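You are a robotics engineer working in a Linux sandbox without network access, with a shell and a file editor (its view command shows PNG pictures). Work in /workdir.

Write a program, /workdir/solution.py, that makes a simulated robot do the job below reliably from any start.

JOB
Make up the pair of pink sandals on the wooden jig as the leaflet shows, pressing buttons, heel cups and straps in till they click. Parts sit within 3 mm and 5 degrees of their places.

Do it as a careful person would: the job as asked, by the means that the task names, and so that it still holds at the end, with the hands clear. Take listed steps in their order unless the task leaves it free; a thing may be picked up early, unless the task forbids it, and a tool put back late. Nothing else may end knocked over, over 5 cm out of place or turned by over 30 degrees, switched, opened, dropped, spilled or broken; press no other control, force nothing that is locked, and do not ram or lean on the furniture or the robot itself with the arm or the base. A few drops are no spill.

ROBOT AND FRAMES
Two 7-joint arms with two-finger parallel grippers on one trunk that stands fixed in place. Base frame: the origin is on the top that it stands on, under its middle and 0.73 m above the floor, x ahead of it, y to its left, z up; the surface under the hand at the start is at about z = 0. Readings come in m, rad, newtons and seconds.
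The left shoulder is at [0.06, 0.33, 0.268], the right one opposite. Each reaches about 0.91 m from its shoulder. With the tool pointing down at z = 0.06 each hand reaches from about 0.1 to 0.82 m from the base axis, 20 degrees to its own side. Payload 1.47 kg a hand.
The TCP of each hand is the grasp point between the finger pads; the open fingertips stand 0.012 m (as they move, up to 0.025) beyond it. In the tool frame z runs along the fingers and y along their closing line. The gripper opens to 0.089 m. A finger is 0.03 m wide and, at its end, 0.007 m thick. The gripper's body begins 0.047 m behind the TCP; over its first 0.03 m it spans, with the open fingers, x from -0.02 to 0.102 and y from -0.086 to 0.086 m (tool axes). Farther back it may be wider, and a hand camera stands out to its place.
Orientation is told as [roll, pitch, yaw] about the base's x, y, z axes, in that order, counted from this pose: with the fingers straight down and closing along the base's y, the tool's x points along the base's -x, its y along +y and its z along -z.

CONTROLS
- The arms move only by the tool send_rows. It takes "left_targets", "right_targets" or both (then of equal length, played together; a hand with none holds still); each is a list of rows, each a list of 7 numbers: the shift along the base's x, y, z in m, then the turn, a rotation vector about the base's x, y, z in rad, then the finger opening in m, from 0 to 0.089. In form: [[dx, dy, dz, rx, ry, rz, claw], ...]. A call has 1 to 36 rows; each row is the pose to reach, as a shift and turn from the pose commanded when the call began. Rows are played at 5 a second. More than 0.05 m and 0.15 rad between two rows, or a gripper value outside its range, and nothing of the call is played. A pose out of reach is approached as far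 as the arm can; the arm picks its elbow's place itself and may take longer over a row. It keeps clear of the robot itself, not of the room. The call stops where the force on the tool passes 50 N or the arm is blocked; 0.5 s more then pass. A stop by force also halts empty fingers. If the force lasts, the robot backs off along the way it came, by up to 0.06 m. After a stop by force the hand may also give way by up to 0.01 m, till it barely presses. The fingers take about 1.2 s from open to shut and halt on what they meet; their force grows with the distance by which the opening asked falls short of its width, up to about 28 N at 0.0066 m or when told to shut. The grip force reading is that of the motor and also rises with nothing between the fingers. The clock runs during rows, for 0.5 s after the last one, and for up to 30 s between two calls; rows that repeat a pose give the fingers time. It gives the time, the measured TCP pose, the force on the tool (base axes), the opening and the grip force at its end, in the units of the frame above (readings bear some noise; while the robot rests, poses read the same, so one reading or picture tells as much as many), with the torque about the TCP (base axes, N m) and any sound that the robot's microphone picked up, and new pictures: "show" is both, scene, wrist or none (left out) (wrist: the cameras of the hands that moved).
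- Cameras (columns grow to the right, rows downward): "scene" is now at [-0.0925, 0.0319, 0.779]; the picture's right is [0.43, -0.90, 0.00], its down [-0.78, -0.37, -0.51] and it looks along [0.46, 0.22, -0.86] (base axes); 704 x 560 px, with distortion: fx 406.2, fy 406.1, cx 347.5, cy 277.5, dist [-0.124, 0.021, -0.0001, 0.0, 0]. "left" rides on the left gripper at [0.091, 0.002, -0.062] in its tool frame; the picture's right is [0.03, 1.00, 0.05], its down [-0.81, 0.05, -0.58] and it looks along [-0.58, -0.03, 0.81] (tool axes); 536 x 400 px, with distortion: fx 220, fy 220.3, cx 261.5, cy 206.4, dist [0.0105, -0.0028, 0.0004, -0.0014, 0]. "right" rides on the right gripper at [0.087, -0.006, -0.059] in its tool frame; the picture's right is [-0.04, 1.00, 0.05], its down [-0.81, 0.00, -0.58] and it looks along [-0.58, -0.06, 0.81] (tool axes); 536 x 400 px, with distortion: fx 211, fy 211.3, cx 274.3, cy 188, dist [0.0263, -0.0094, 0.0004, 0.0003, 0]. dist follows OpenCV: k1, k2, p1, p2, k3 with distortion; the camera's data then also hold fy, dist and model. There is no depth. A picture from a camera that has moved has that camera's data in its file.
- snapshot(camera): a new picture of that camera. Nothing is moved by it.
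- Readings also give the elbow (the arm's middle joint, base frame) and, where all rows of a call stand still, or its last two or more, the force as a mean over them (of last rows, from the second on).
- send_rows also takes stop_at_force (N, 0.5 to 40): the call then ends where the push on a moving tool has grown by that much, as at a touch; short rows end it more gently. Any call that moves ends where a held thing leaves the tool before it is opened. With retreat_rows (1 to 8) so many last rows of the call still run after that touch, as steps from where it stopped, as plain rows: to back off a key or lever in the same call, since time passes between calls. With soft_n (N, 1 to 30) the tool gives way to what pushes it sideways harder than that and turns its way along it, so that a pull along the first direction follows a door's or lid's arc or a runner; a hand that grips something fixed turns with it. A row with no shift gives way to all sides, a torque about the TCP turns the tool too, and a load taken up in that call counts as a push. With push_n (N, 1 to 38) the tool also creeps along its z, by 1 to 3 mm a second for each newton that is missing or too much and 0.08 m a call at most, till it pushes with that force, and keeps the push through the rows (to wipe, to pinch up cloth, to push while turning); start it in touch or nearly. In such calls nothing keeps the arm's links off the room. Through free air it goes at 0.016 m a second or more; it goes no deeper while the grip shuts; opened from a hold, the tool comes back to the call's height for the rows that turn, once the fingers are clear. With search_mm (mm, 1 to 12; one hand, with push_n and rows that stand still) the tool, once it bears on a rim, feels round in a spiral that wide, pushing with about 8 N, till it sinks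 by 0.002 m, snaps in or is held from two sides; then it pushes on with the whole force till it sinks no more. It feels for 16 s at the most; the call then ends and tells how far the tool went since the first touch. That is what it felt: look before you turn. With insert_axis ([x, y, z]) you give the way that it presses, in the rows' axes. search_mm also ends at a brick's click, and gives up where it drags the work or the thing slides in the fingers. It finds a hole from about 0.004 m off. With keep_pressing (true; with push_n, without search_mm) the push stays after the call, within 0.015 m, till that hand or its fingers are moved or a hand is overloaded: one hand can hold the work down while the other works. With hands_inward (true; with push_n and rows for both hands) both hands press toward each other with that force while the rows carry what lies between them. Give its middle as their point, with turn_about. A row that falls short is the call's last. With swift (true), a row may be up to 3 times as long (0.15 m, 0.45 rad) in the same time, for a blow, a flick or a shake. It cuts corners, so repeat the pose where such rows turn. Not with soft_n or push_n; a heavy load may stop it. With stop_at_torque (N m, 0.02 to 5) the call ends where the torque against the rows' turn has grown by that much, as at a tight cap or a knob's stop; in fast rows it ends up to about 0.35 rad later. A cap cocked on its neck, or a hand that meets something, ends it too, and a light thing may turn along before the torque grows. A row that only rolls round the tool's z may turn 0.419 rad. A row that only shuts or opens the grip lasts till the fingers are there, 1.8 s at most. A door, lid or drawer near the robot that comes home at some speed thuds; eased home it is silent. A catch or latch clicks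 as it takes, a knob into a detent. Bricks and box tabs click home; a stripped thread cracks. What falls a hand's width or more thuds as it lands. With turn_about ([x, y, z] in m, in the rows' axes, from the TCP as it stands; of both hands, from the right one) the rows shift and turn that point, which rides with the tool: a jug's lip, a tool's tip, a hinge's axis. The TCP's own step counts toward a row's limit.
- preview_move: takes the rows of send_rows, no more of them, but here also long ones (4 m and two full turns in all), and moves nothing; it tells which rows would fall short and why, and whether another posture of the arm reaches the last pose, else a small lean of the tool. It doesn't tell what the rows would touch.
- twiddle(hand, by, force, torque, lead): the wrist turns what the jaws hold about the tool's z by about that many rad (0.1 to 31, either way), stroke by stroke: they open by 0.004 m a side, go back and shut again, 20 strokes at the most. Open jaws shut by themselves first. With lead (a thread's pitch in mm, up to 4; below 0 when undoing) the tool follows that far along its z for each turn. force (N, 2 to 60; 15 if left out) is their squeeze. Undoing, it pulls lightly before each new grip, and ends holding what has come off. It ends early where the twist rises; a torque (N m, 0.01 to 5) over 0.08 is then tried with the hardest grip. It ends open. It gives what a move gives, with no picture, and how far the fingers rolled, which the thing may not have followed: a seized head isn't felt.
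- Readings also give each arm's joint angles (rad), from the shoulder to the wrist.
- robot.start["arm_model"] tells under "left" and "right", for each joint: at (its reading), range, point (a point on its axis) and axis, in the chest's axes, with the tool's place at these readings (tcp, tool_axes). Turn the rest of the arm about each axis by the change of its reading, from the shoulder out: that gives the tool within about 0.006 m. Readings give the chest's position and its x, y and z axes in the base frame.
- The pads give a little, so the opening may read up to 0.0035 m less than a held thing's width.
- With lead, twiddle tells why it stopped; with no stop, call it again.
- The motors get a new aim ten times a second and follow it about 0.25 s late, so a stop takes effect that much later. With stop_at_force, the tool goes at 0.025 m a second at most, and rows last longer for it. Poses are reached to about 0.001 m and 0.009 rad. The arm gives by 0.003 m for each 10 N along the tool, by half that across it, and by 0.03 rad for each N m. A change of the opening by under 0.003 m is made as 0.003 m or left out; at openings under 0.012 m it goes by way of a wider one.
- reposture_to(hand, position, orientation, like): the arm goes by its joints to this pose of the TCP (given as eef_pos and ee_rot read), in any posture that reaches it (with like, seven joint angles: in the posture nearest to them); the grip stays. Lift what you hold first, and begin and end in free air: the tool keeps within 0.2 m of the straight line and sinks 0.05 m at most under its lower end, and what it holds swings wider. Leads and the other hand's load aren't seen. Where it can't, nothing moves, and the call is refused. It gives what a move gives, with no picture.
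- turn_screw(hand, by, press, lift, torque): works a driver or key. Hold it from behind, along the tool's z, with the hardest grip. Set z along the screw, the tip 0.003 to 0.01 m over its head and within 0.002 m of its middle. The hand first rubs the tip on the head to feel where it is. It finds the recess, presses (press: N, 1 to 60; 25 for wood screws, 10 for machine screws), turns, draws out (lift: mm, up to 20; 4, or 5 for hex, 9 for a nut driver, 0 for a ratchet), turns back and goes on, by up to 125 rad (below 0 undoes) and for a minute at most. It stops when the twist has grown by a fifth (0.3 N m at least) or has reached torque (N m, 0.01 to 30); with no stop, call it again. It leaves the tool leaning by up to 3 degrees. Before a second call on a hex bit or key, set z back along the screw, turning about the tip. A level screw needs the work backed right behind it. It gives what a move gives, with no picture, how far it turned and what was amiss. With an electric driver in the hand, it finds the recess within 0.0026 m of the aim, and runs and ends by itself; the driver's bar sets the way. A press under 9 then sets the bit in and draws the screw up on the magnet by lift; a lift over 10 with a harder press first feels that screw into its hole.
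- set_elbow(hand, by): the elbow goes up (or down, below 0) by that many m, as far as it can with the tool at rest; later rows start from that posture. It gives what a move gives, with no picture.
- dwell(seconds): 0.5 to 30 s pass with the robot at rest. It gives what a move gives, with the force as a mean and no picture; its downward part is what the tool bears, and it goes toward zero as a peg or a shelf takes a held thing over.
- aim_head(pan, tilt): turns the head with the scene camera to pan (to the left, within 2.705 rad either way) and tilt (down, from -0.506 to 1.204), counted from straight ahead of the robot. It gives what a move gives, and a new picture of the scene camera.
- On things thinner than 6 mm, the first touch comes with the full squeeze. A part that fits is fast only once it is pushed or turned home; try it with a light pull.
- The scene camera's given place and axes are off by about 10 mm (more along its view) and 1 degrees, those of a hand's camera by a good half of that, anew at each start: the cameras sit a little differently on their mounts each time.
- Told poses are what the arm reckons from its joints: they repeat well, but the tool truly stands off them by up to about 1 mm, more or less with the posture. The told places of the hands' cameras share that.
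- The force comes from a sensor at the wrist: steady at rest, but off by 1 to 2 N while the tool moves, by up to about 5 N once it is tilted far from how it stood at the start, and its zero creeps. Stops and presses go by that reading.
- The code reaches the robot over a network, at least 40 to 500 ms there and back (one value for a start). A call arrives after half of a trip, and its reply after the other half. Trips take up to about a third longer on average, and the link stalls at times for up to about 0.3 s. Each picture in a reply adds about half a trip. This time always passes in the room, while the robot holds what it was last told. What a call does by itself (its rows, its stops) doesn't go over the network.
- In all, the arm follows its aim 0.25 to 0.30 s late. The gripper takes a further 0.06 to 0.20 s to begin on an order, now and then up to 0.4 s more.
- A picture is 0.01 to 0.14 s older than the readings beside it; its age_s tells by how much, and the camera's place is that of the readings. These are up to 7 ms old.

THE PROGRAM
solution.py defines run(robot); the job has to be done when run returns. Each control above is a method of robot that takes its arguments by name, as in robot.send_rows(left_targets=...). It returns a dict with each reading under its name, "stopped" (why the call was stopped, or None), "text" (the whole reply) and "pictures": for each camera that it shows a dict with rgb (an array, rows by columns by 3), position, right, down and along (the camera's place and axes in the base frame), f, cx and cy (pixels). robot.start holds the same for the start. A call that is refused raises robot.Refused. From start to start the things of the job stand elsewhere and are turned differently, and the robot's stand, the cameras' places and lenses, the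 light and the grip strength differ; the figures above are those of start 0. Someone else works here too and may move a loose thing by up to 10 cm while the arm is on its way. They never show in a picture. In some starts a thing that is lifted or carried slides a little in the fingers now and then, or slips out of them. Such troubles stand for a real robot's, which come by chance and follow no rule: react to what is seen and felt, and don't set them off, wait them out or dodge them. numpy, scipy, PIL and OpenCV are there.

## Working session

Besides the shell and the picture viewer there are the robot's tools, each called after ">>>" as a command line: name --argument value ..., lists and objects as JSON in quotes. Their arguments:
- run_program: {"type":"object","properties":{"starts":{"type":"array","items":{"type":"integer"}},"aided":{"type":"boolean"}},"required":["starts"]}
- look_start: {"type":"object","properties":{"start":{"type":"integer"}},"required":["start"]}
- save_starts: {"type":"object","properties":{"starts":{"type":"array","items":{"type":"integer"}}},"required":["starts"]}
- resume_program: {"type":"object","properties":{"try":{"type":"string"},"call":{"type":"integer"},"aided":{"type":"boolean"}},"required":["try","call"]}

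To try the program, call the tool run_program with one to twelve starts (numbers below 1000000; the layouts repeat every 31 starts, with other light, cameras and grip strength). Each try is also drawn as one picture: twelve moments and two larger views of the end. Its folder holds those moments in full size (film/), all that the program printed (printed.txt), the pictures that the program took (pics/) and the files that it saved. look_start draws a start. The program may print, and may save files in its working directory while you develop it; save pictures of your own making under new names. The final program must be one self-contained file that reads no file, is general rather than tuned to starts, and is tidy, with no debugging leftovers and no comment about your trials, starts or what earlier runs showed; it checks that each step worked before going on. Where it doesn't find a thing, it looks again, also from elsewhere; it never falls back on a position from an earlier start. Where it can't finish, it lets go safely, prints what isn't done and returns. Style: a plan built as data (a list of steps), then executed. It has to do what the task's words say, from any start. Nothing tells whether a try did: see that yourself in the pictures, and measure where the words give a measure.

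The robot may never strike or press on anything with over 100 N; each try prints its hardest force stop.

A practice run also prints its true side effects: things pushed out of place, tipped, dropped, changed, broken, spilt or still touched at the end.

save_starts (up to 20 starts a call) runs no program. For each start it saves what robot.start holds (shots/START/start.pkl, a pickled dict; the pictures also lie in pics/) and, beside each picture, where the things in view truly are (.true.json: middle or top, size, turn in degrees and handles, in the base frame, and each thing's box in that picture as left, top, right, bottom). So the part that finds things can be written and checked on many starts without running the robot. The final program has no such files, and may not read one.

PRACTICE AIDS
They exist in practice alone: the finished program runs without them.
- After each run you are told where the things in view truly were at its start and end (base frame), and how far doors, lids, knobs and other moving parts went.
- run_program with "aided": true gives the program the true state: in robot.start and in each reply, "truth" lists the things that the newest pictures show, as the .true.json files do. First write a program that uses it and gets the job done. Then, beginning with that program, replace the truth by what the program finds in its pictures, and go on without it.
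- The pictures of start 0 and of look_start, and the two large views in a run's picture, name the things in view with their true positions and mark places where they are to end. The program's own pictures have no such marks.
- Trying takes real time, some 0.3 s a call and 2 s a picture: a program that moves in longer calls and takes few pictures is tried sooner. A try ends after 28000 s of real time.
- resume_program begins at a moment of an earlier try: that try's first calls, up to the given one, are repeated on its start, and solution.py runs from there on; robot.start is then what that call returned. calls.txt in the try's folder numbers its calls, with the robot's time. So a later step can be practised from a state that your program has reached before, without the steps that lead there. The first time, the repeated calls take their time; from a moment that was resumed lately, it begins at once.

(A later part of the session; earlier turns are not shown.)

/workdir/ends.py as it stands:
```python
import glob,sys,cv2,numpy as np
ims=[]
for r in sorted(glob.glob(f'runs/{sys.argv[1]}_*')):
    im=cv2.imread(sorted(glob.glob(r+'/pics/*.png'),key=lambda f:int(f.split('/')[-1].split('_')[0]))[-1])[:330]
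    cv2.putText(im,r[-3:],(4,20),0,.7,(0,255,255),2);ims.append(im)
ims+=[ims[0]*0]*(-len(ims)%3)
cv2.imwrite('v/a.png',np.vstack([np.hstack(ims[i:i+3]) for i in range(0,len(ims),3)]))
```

```bash
cd /workdir && cmp solution.py final_121.py && cmp solution.py runs/122_start311/solution.py && echo same; python ends.py 122 && cp v/a.png v/ends122.png; grep -n "sprung loose" solution.py; sed -n 2000,2238p solution.py
```

```text
same
2148:                    print(f"A {part.kind} may have sprung loose where the fingers can't get at it.")
        arm.move(arm.shifted(-Z * MM, PUSH), claw=0, pace=0.007)
        hold.grip = inv(pose) @ arm.pose

    def insert(self, seat, twist):
        """Sets the held part on the seat and, unless it clicks home at once, checks it there."""
        arm, part, clicks = self.hold.arm, self.hold.part, self.hold.arm.clicks
        self.sight(seat, twist)
        for number in range(len(FEELERS)):
            self.offers[seat] += number > 0
            aside = FEELERS[self.offers[seat] % len(FEELERS) if number else 0]
            if self.offer(seat, twist, aside) or arm.clicks > clicks:
                break
        else:
            raise Setback(f"the {part.kind} didn't go onto its seat")
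        upright = arm.pose[2, 2] < -0.9
        if part.kind == "button" and upright and self.hold.kept and arm.clicks == clicks:
            self.push_in()
        self.release()
        if part.kind in SOLES:
            part.pose = nudged(part.pose, gap(self.pose_of(seat), part.pose) * (0, 0, 0, 1, 1, 0))
        elif arm.clicks > clicks:
            part.pose, part.seat, part.home = self.pose_of(seat) @ twist, seat, True
            return
        self.verify(arm, part, FAINT, 3)
        if self.misfit(part, seat) > (3 if part.kind in SOLES else 4.5) * MM:
            raise self.astray(part, "doesn't sit on its seat")
        part.seat = seat

    def touching(self, part, spot, opening, closing=Y):
        """An arm and a pose of its tool, as upright as it can reach, with the fingertips at a spot of the part."""
        yaws = bearing(closing) + np.array([-0.5, 0.5]) * np.pi
        tools = [pose @ frame(spot, rot(Z * yaw) @ rot(Y * lean * DEG) @ DOWN) @ frame(-Z * fingertip(opening))
                 for pose in twins(part, self.pose_of(part.seat)) for yaw in yaws for lean in range(-12, 13, 4)]
        options = list(itertools.product(self.arms, tools))
        efforts = [norm(gap(tool, arm.pose)) + arm.strain(tool) + 2000 * tool[2, 2] for arm, tool in options]
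        for arm, tool in (options[number] for number in np.argsort(efforts)):
            if all(arm.posture(raised(tool, height)) is not None for height in (0.015, -0.005)):
                return arm, tool
        raise Setback(f"no hand gets onto the {part.kind}")

    def press(self, seat):
        """Presses the part on the seat with the fingertips, harder and harder, till it clicks or proves cocked."""
        part = self.bench.on(seat)
        opening, spot = (np.multiply(size, MM * part.scale) for size in PRESSES[seat.kind])
        arm, touch = self.touching(part, spot, opening)
        self.go(arm, raised(touch, 0.015), opening)
        arm.move(rest=2)
        arm.settle(raised(touch, 0.005))
        zero, clicks = arm.force[2], arm.clicks
        arm.dab(arm.shifted(Z * (touch[2, 3] + MM - arm.pose[2, 3]), PUSH + 4 * min(self.presses[seat], 2)))
        self.presses[seat] += 1
        domed = seat.kind == "button"  # fingertips that stay loaded on a dome can jolt, so it is only dabbed
        for force in () if domed else (32, 38, 43):
            if arm.clicks == clicks and not self.cocked:
                way = min(touch[2, 3] + MM - arm.pose[2, 3], 0) * (arm.force[2] - zero < 5)
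                arm.move(arm.shifted(Z * way, max(force + zero - arm.force[2], 0)), pace=0.007)
                proud = arm.pose[2, 3] > touch[2, 3] + 2 * MM and arm.force[2] - zero > 15
                self.cocked = proud and arm.clicks == clicks and self.presses[seat] <= RESEATINGS
        self.silences[seat] += arm.clicks == clicks and (domed or arm.pose[2, 3] < touch[2, 3] + MM)
        part.home = arm.clicks > clicks or self.silences[seat] > SILENCES
        if not arm.move(raised(touch, 0.002), raised(touch, 0.02)):
            arm.move(raised(touch, 0.02))
        if not part.home:
            raise self.astray(part, "didn't click")
        part.pose = min(twins(part, self.pose_of(seat)), key=lambda pose: norm(pose - part.pose))

    def offset(self, seat):
        """The seat's place, in mm, in the frame of its sandal's outsole."""
        if seat.kind == "outsole":
            return np.zeros(3)
        return self.offset(self.base(seat).seat) + np.multiply(seat.place, (1, seat.sandal, 1))

    def arrange(self, parts, pose):
        """Notes that the fitted parts of a sandal lie on an outsole with this pose."""
        for part in parts:
            part.pose = pose @ frame(self.offset(part.seat) * MM * self.bench.scale)

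    def locate(self, parts):
        """The outsole as new pictures show it, with the fitted parts of its sandal taken as one thing."""
        def best(guesses, spans):
            fits = (Fit(views, shape, guess, self.bench.scale, (.007, .007, .004, .1, .05, .08, 0), spans, screens)
                    for guess in guesses)
            return max((Part("outsole", parts[0].side, fit) for fit in fits), key=lambda part: part.score)

        shape, nest = joined([(part.shape, self.offset(part.seat)) for part in parts]), self.pose_of(parts[0].seat)
        screens = [part.triangles for part in self.bench.parts if part not in parts and self.bench.on_jig(part)]
        views = self.look_at(parts[0].middle, 0.22, 3)
        seen = best([nest], SPANS)
        if seen.score < LIKELY or self.misfit(seen, parts[0].seat) > ASKEW:
            shifts = itertools.product((-0.014, 0, 0.014), (-0.014, 0, 0.014), np.arange(-30, 31, 10) * DEG)
            seen = best([seen.pose] + [nest @ frame((x, y, 0.009), rot(Z * yaw)) for x, y, yaw in shifts],
                        (14, 10, *SPANS))
            if seen.score < (LIKELY + SURE) / 2:
                raise Setback("a sandal can't be made out on the jig")
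        return seen

    def shift(self, parts, goal):
        """Takes a sandal by its waist, lifts it over the pins and sets it down in this pose."""
        outsole, size = parts[0], MM * self.bench.scale
        pinch = PINCHES["outsole", outsole.side][0]
        top = max(apply(inv(outsole.pose), part.skin)[:, 2].max() for part in parts)
        spot, width = np.r_[np.multiply(pinch.middle[:2], size), max(top - 0.062, 3 * MM)], pinch.width * size
        arm, tool = self.touching(outsole, spot, width, pinch.closing)
        tool = outsole.pose @ inv(self.pose_of(outsole.seat)) @ tool
        self.go(arm, withdrawn(tool, 0.085), width + 3 * PLAY)
        arm.move(tool, pace=0.005, stop_at_force=6)
        if norm(gap(arm.pose, tool)[:3]) < 8 * MM:
            tool = goal @ inv(outsole.pose) @ arm.pose
            over = raised(tool, (PIN_HEIGHT + 9) * size)
            arm.move(claw=width - 8 * MM)
            for _ in range(3):
                if arm.move(at_height(arm.pose, over[2, 3]), over, pace=0.004, stop_at_force=10):
                    break
            arm.move(at_height(arm.pose, tool[2, 3]), pace=0.002, stop_at_force=7)
            arm.move(claw=width + 3 * PLAY)
            self.arrange(parts, goal)
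        arm.move(withdrawn(arm.pose, 0.085), pace=0.012)

    def fitted(self, sandal):
        """The parts that are on the seats of a sandal, with its outsole first."""
        parts = [part for part in self.bench.parts if part.seat and part.seat.sandal == sandal]
        return sorted(parts, key=lambda part: part.kind != "outsole")

    def straighten(self, sandal):
        """Checks that a sandal still lies between the jig's pins, and sets it back there if it doesn't."""
        if not (parts := self.fitted(sandal)) or any(map(self.covers, self.bench.parts)):
            return
        for shifts in range(3):
            seen = self.locate(parts)
            askew = self.misfit(seen, parts[0].seat) > ASKEW
            if askew or shifts:
                self.arrange(parts, seen.pose)
            if not askew:
                return
            self.strays |= {part for part in self.bench.parts if not part.seat and self.bench.on_jig(part)}
            self.shift(parts, self.pose_of(parts[0].seat))
            self.seek_strays()
        raise Setback("a sandal doesn't stay between the pins")

    def heed_pops(self, sandal):
        """If something was heard to spring loose, has the sandal's parts pressed once more, with or without a click."""
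        heard, self.pops = self.pops, sum(arm.pops for arm in self.arms)
        for part in self.fitted(sandal):
            if self.pops > heard and part.home and part.kind in PRESSES:
                spot = apply(part.pose, np.multiply([PRESSES[part.kind][1]], MM * part.scale))
                if Relief(self.bench, part).sunk(spot, WIDE) < 0:
                    part.home, self.silences[part.seat] = False, SILENCES
                else:
                    print(f"A {part.kind} may have sprung loose where the fingers can't get at it.")

    def inspect(self, seat):
        """Makes sure that a finished sandal is in its place."""
        self.straighten(seat.sandal)
        self.bench.on(seat).home = True

    def put_back(self):
        """Lifts a part that is still held clear of its seat and returns it to the bench, to be looked at afresh."""
        if (hold := self.hold) and hold.kept:
            self.strays.add(hold.part)
            self.mishaps.append((hold.arm, hold.origin @ hold.grip))
            hold.arm.move(raised(hold.arm.pose, 0.035), pace=0.01)
            hold.part.pose = hold.origin
            if self.bench.on_jig(hold.part):
                hold.part.pose = Planner(self.bench, self.arms, hold.part, self.mishaps).refuge(hold)
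            self.set_down(hold.part.pose)

    def let_go(self):
        """Frees the working hand, with anything that it still holds lowered till it touches."""
        arm = self.busy
        if self.hold:
            if self.hold.kept:
                arm.move(at_height(arm.pose, self.bench.table + 0.03), pace=0.004, stop_at_force=3)
            self.strays.add(self.hold.part)
            self.release()
        elif arm and arm.pose[2, 3] < 0.07:
            arm.move(raised(arm.pose, 0.05), pace=0.015)

    def seek_strays(self):
        while self.strays:
            self.seek(self.strays.pop())


# ---------------------------------------------------------------- the plan

Step = namedtuple("Step", "action seat")

# The leaflet, picture by picture: the part, the layers that it goes on, and its places on the left sandal.
LEAFLET = [("outsole", ["jig"], [(0, SANDAL_OFFSET)]),
           ("midsole", ["outsole"], [(0, 0)]),
           ("footbed", ["outsole", "midsole"], [(0, 0)]),
           ("button", ["footbed"], DOWELS),
           ("heel cup", ["footbed"], DOWELS[:1]),
           ("buckle strap", ["footbed"], [STRAPS["buckle strap"]["at"]]),
           ("flower strap", ["footbed"], [STRAPS["flower strap"]["at"]])]
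PLAN = [Step(action, Seat(kind, sandal, layers[0], (*place, sum(THICKNESS[layer] for layer in layers))))
        for kind, layers, places in LEAFLET for sandal in SIDES for place in places
        for action in (["place"] if kind in SOLES else ["place", "press"])]
PLAN += [Step("inspect", step.seat) for step in PLAN if step.seat.kind == "outsole"]
ATTEMPTS = 15  # for each step
SURVEY_EVERY = 6  # attempts at one step


def describe(step):
    sandal = {LEFT: "left", RIGHT: "right"}[step.seat.sandal]
    return f"{step.action} the {step.seat.kind} of the {sandal} sandal"


def open_steps(bench):
    """The steps of the plan that are still to do."""
    parts = {part.seat: part for part in bench.parts} if bench else {}
    return [step for step in PLAN
            if step.seat not in parts or (step.action != "place" and not parts[step.seat].home)]


def run(robot):
    maker, attempts = Maker(robot), Counter()

    def attempt(action, *arguments):
        try:
            action(*arguments)
        except (Setback, robot.Refused, ValueError, IndexError, cv2.error) as setback:
            print(f"Setback: {setback}")
            return False
        return True

    while (steps := open_steps(maker.bench)) and attempts[steps[0]] < ATTEMPTS:
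        attempts[steps[0]] += 1
        if maker.bench is None or attempts[steps[0]] % SURVEY_EVERY == 0:
            attempt(maker.survey)
            continue
        action, seat = steps[0]
        if not attempt(getattr(maker, action), seat):
            for remedy in (maker.put_back, maker.let_go, maker.seek_strays):
                attempt(remedy)
            attempt(maker.straighten, seat.sandal)
        maker.heed_pops(seat.sandal)
    for arm in maker.arms:
        attempt(maker.park, arm)
    print("Not done: " + "; ".join(map(describe, steps)) if steps else "Both sandals are made up.")
```

```bash
cd /workdir && cat pp.py; python pp.py 122_start311 | tail -40; ls runs/122_start311; tail -5 runs/122_start311/calls.txt
```

```text
import sys,re
for run in sys.argv[1:]:
    L=[l.split() for l in open(f'runs/{run}/calls.txt')]
    prev=0;seq=[]
    for l in L:
        t=float(l[1]);seq.append((int(l[0]),{'send_rows':'r','preview_move':'p','snapshot':'S','set_elbow':'e','reposture_to':'R'}.get(l[3],'x'),t-prev));prev=t
    s=''.join(x[1] for x in seq)
    print('==',run)
    for m in re.finditer(r'pr{5,}(?=[peR])',s):
        print('  ',' '.join(f'{n}:{d:.1f}' for n,k,d in seq[m.start()+1:m.end()]))
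== 122_start311
   579:1.1 580:1.2 581:0.9 582:0.8 583:0.9 584:0.8 585:1.6 586:1.0
   613:1.2 614:1.3 615:1.0 616:1.6 617:1.1
   647:1.2 648:1.2 649:1.1 650:1.6 651:1.2
   705:1.2 706:1.3 707:0.8 708:0.9 709:0.8 710:0.8 711:1.7 712:1.0
   834:1.2 835:1.3 836:1.0 837:1.6 838:1.1
   867:1.2 868:1.3 869:0.9 870:1.6 871:1.0
   1017:1.3 1018:1.3 1019:1.0 1020:2.2 1021:1.4 1022:0.9 1023:0.8 1024:1.0 1025:0.8 1026:1.5
   1028:1.5 1029:1.3 1030:0.8 1031:0.9 1032:0.8 1033:0.8 1034:1.7 1035:1.4 1036:0.9 1037:1.0 1038:1.1
   1065:1.2 1066:1.3 1067:0.8 1068:1.6 1069:1.1
calls.txt
film
film.png
pics
printed.txt
solution.py
1094 1386.7 s preview_move
1095 1390.1 s send_rows
1096 1391.7 s set_elbow
1097 1391.8 s preview_move
1098 1393.4 s send_rows
```

View /workdir/v/ends122.png

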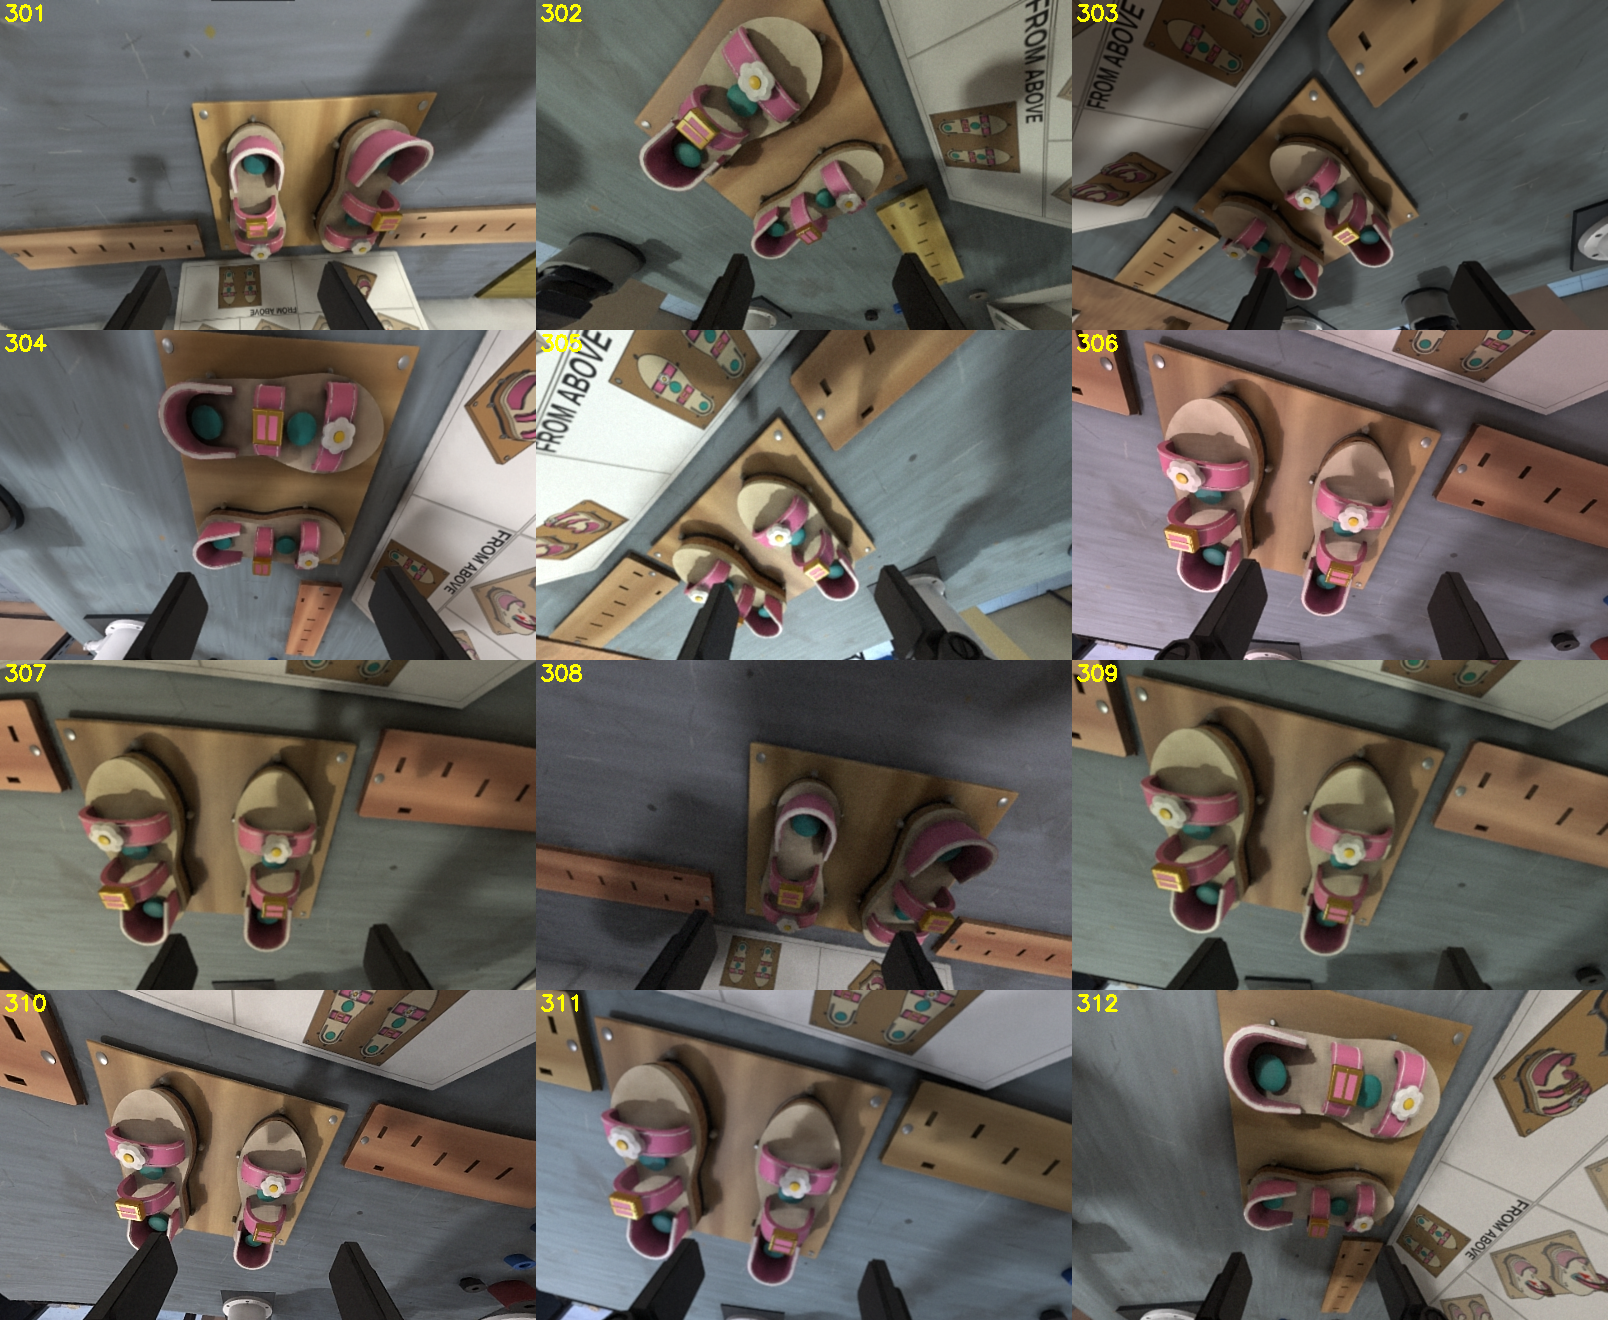

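```bash
cd /workdir && grep -n "pops\|clicks +=" solution.py | head; sed -n 872,1040p runs/122_start311/calls.txt | awk '{printf "%s:%s:%s ", $1,$2,substr($4,1,4)}'; echo; ls runs/122_start311/pics/*.png | sed 's/.*\///' | sort -n | tail -40 | tr '\n' ' '; cat dev/stub.py
```

```text
340:        self.clicks = self.pops = self.losses = self.free_readings = 0
352:        self.clicks += any(sound in str(reply.get("heard")) for sound in ("snap", "click"))
353:        self.pops += "pop" in str(reply.get("heard"))
1826:        self.presses, self.cocked, self.pops = Counter(), False, 0
2139:    def heed_pops(self, sandal):
2141:        heard, self.pops = self.pops, sum(arm.pops for arm in self.arms)
2143:            if self.pops > heard and part.home and part.kind in PRESSES:
2235:        maker.heed_pops(seat.sandal)
872:1134.7:prev 873:1137.3:send 874:1138.8:set_ 875:1139.1:prev 876:1145.7:send 877:1147.7:send 878:1147.8:snap 879:1149.1:send 880:1149.2:prev 881:1150.7:send 882:1152.1:send 883:1154.3:send 884:1155.1:send 885:1156.2:send 886:1157.2:send 887:1157.3:snap 888:1157.8:prev 889:1161.0:send 890:1161.1:snap 891:1162.4:send 892:1164.2:send 893:1165.1:send 894:1166.1:send 895:1167.9:send 896:1168.0:snap 897:1174.7:prev 898:1177.1:send 899:1178.3:send 900:1178.5:snap 901:1179.8:send 902:1179.9:prev 903:1181.3:send 904:1183.0:send 905:1185.0:send 906:1185.8:send 907:1187.1:send 908:1188.1:send 909:1188.2:snap 910:1188.7:prev 911:1191.9:send 912:1192.0:snap 913:1193.2:send 914:1195.3:send 915:1196.2:send 916:1197.2:send 917:1199.0:send 918:1199.2:snap 919:1201.0:set_ 920:1201.2:prev 921:1205.9:send 922:1206.1:prev 923:1210.1:send 924:1213.0:send 925:1213.0:snap 926:1214.4:send 927:1214.6:prev 928:1216.0:send 929:1217.5:send 930:1218.9:send 931:1219.8:send 932:1221.0:send 933:1222.0:send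 934:1222.2:snap 935:1222.7:prev 936:1225.3:send 937:1225.5:snap 938:1226.9:send 939:1227.0:snap 940:1228.2:send 941:1229.0:send 942:1229.8:send 943:1231.5:send 944:1232.5:send 945:1232.6:snap 946:1233.8:send 947:1234.6:send 948:1235.4:send 949:1236.3:send 950:1237.9:send 951:1239.0:send 952:1239.1:snap 953:1240.2:send 954:1241.0:send 955:1242.5:send 956:1243.5:send 957:1243.6:snap 958:1244.7:send 959:1245.5:send 960:1246.4:send 961:1247.2:send 962:1249.0:send 963:1250.0:send 964:1250.1:snap 965:1251.2:send 966:1253.0:send 967:1254.1:send 968:1254.2:snap 969:1255.3:send 970:1256.2:send 971:1257.0:send 972:1257.8:send 973:1259.9:send 974:1261.1:send 975:1261.2:snap 976:1262.3:send 977:1263.2:send 978:1264.0:send 979:1264.8:send 980:1266.5:send 981:1268.0:send 982:1268.2:prev 983:1270.7:send 984:1270.8:snap 985:1272.1:send 986:1273.7:send 987:1274.6:send 988:1275.6:send 989:1277.4:send 990:1277.5:snap 991:1277.8:prev 992:1279.0:send 993:1280.2:send 994:1280.3:snap 995:1280.6:prev 996:1283.0:send 997:1283.9:send 998:1284.0:snap 999:1284.2:prev 1000:1286.5:send 1001:1287.3:send 1002:1287.4:snap 1003:1288.4:prev 1004:1290.0:send 1005:1291.0:send 1006:1291.1:snap 1007:1291.4:prev 1008:1293.7:send 1009:1294.5:send 1010:1294.6:snap 1011:1294.9:prev 1012:1297.1:send 1013:1298.0:send 1014:1298.1:snap 1015:1300.0:send 1016:1300.3:prev 1017:1301.6:send 1018:1302.9:send 1019:1303.9:send 1020:1306.1:send 1021:1307.5:send 1022:1308.4:send 1023:1309.2:send 1024:1310.2:send 1025:1311.0:send 1026:1312.5:send 1027:1312.7:prev 1028:1314.2:send 1029:1315.5:send 1030:1316.3:send 1031:1317.2:send 1032:1318.0:send 1033:1318.8:send 1034:1320.5:send 1035:1321.9:send 1036:1322.8:send 1037:1323.8:send 1038:1324.9:send 1039:1325.2:prev 1040:1330.2:send 
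906_left.png 908_left.png 917_left.png 931_right.png 940_right.png 943_right.png 949_right.png 954_right.png 963_right.png 966_right.png 972_right.png 979_left.png 988_left.png 991_left.png 993_left.png 999_left.png 1007_left.png 1012_left.png 1019_left.png 1023_left.png 1030_left.png 1039_left.png 1045_left.png 1049_left.png 1053_left.png 1057_left.png 1061_left.png 1065_left.png 1069_left.png 1098_left.png 1107_left.png 1110_left.png 1112_left.png 1118_left.png 1129_left.png 1133_left.png 1138_left.png 1142_left.png 1146_left.png 1150_left.png def run(robot):
    s = robot.start
    h = min(("left", "right"), key=lambda h: s[h + "_eef_pos"][2])
    print(h, [s.get(k) for k in ("t", h + "_eef_pos", h + "_ee_rot", h + "_ft_force", h + "_wrist_torque", h + "_width", h + "_joint angles")])
    print([l for l in s["text"].split("\n") if not l.startswith(("t:", "left", "right", "chest", "head"))])
```

```bash
cd /workdir && python - <<'E'
import cv2,numpy as np,glob
F=sorted(glob.glob('runs/122_start311/pics/*_left.png'),key=lambda f:int(f.split('/')[-1].split('_')[0]))
F=[f for f in F if 991<=int(f.split('/')[-1].split('_')[0])<=1069]
ims=[]
for f in F:
    im=cv2.resize(cv2.imread(f),(402,300));cv2.putText(im,f.split('/')[-1][:-4],(4,20),0,.6,(0,255,255),2);ims.append(im)
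ims+=[ims[0]*0]*(-len(ims)%4)
cv2.imwrite('v/pop311.png',np.vstack([np.hstack(ims[i:i+4]) for i in range(0,len(ims),4)]))
E
grep -nE "open\(|imwrite|imread|pickle|truth|np\.load|np\.save|TODO|debug" solution.py; grep -nE "^(import|from) " solution.py; cmp solution.py runs/121_start288/solution.py && cmp solution.py runs/122_start312/solution.py && echo "solution.py is the file that ran in both batches"
```

```text
9:import functools
10:import itertools
11:from collections import Counter, namedtuple
13:import cv2
14:import numpy as np
15:from scipy import fft, ndimage, sparse
16:from scipy.spatial import KDTree
17:from scipy.spatial.transform import Rotation
solution.py is the file that ran in both batches
```

View /workdir/v/pop311.png

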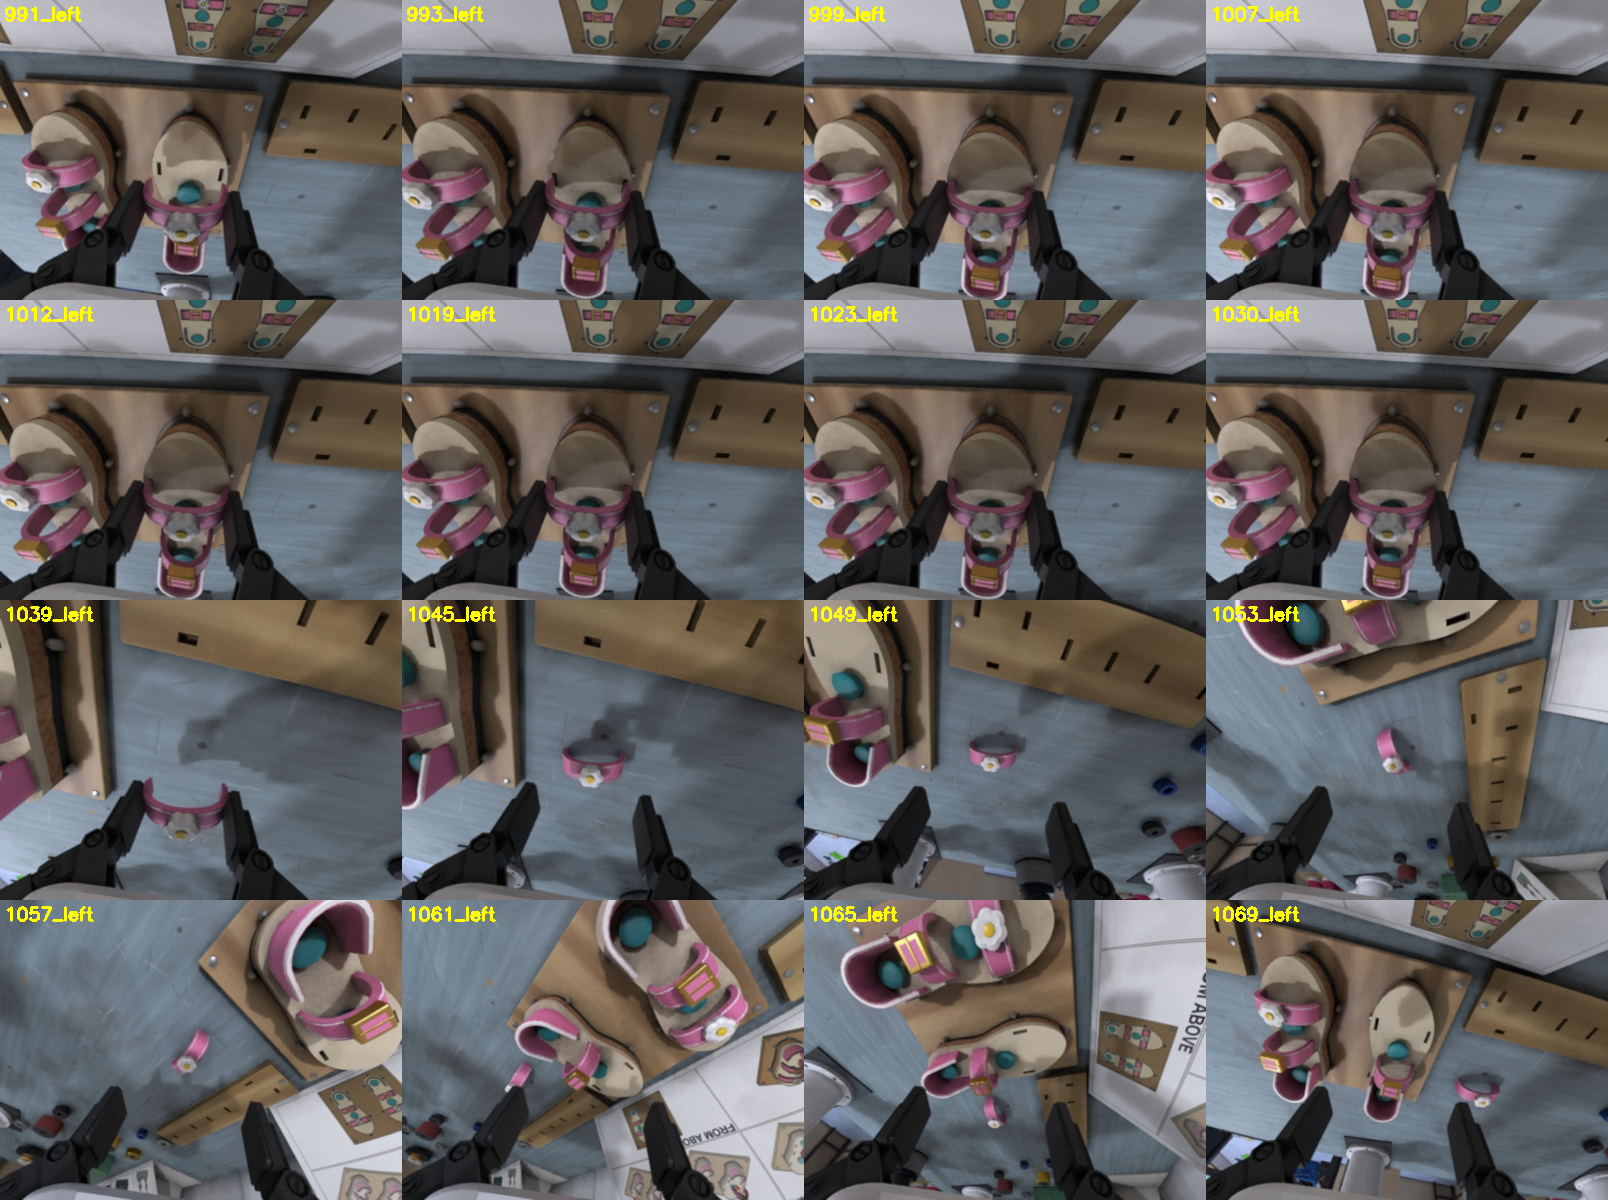

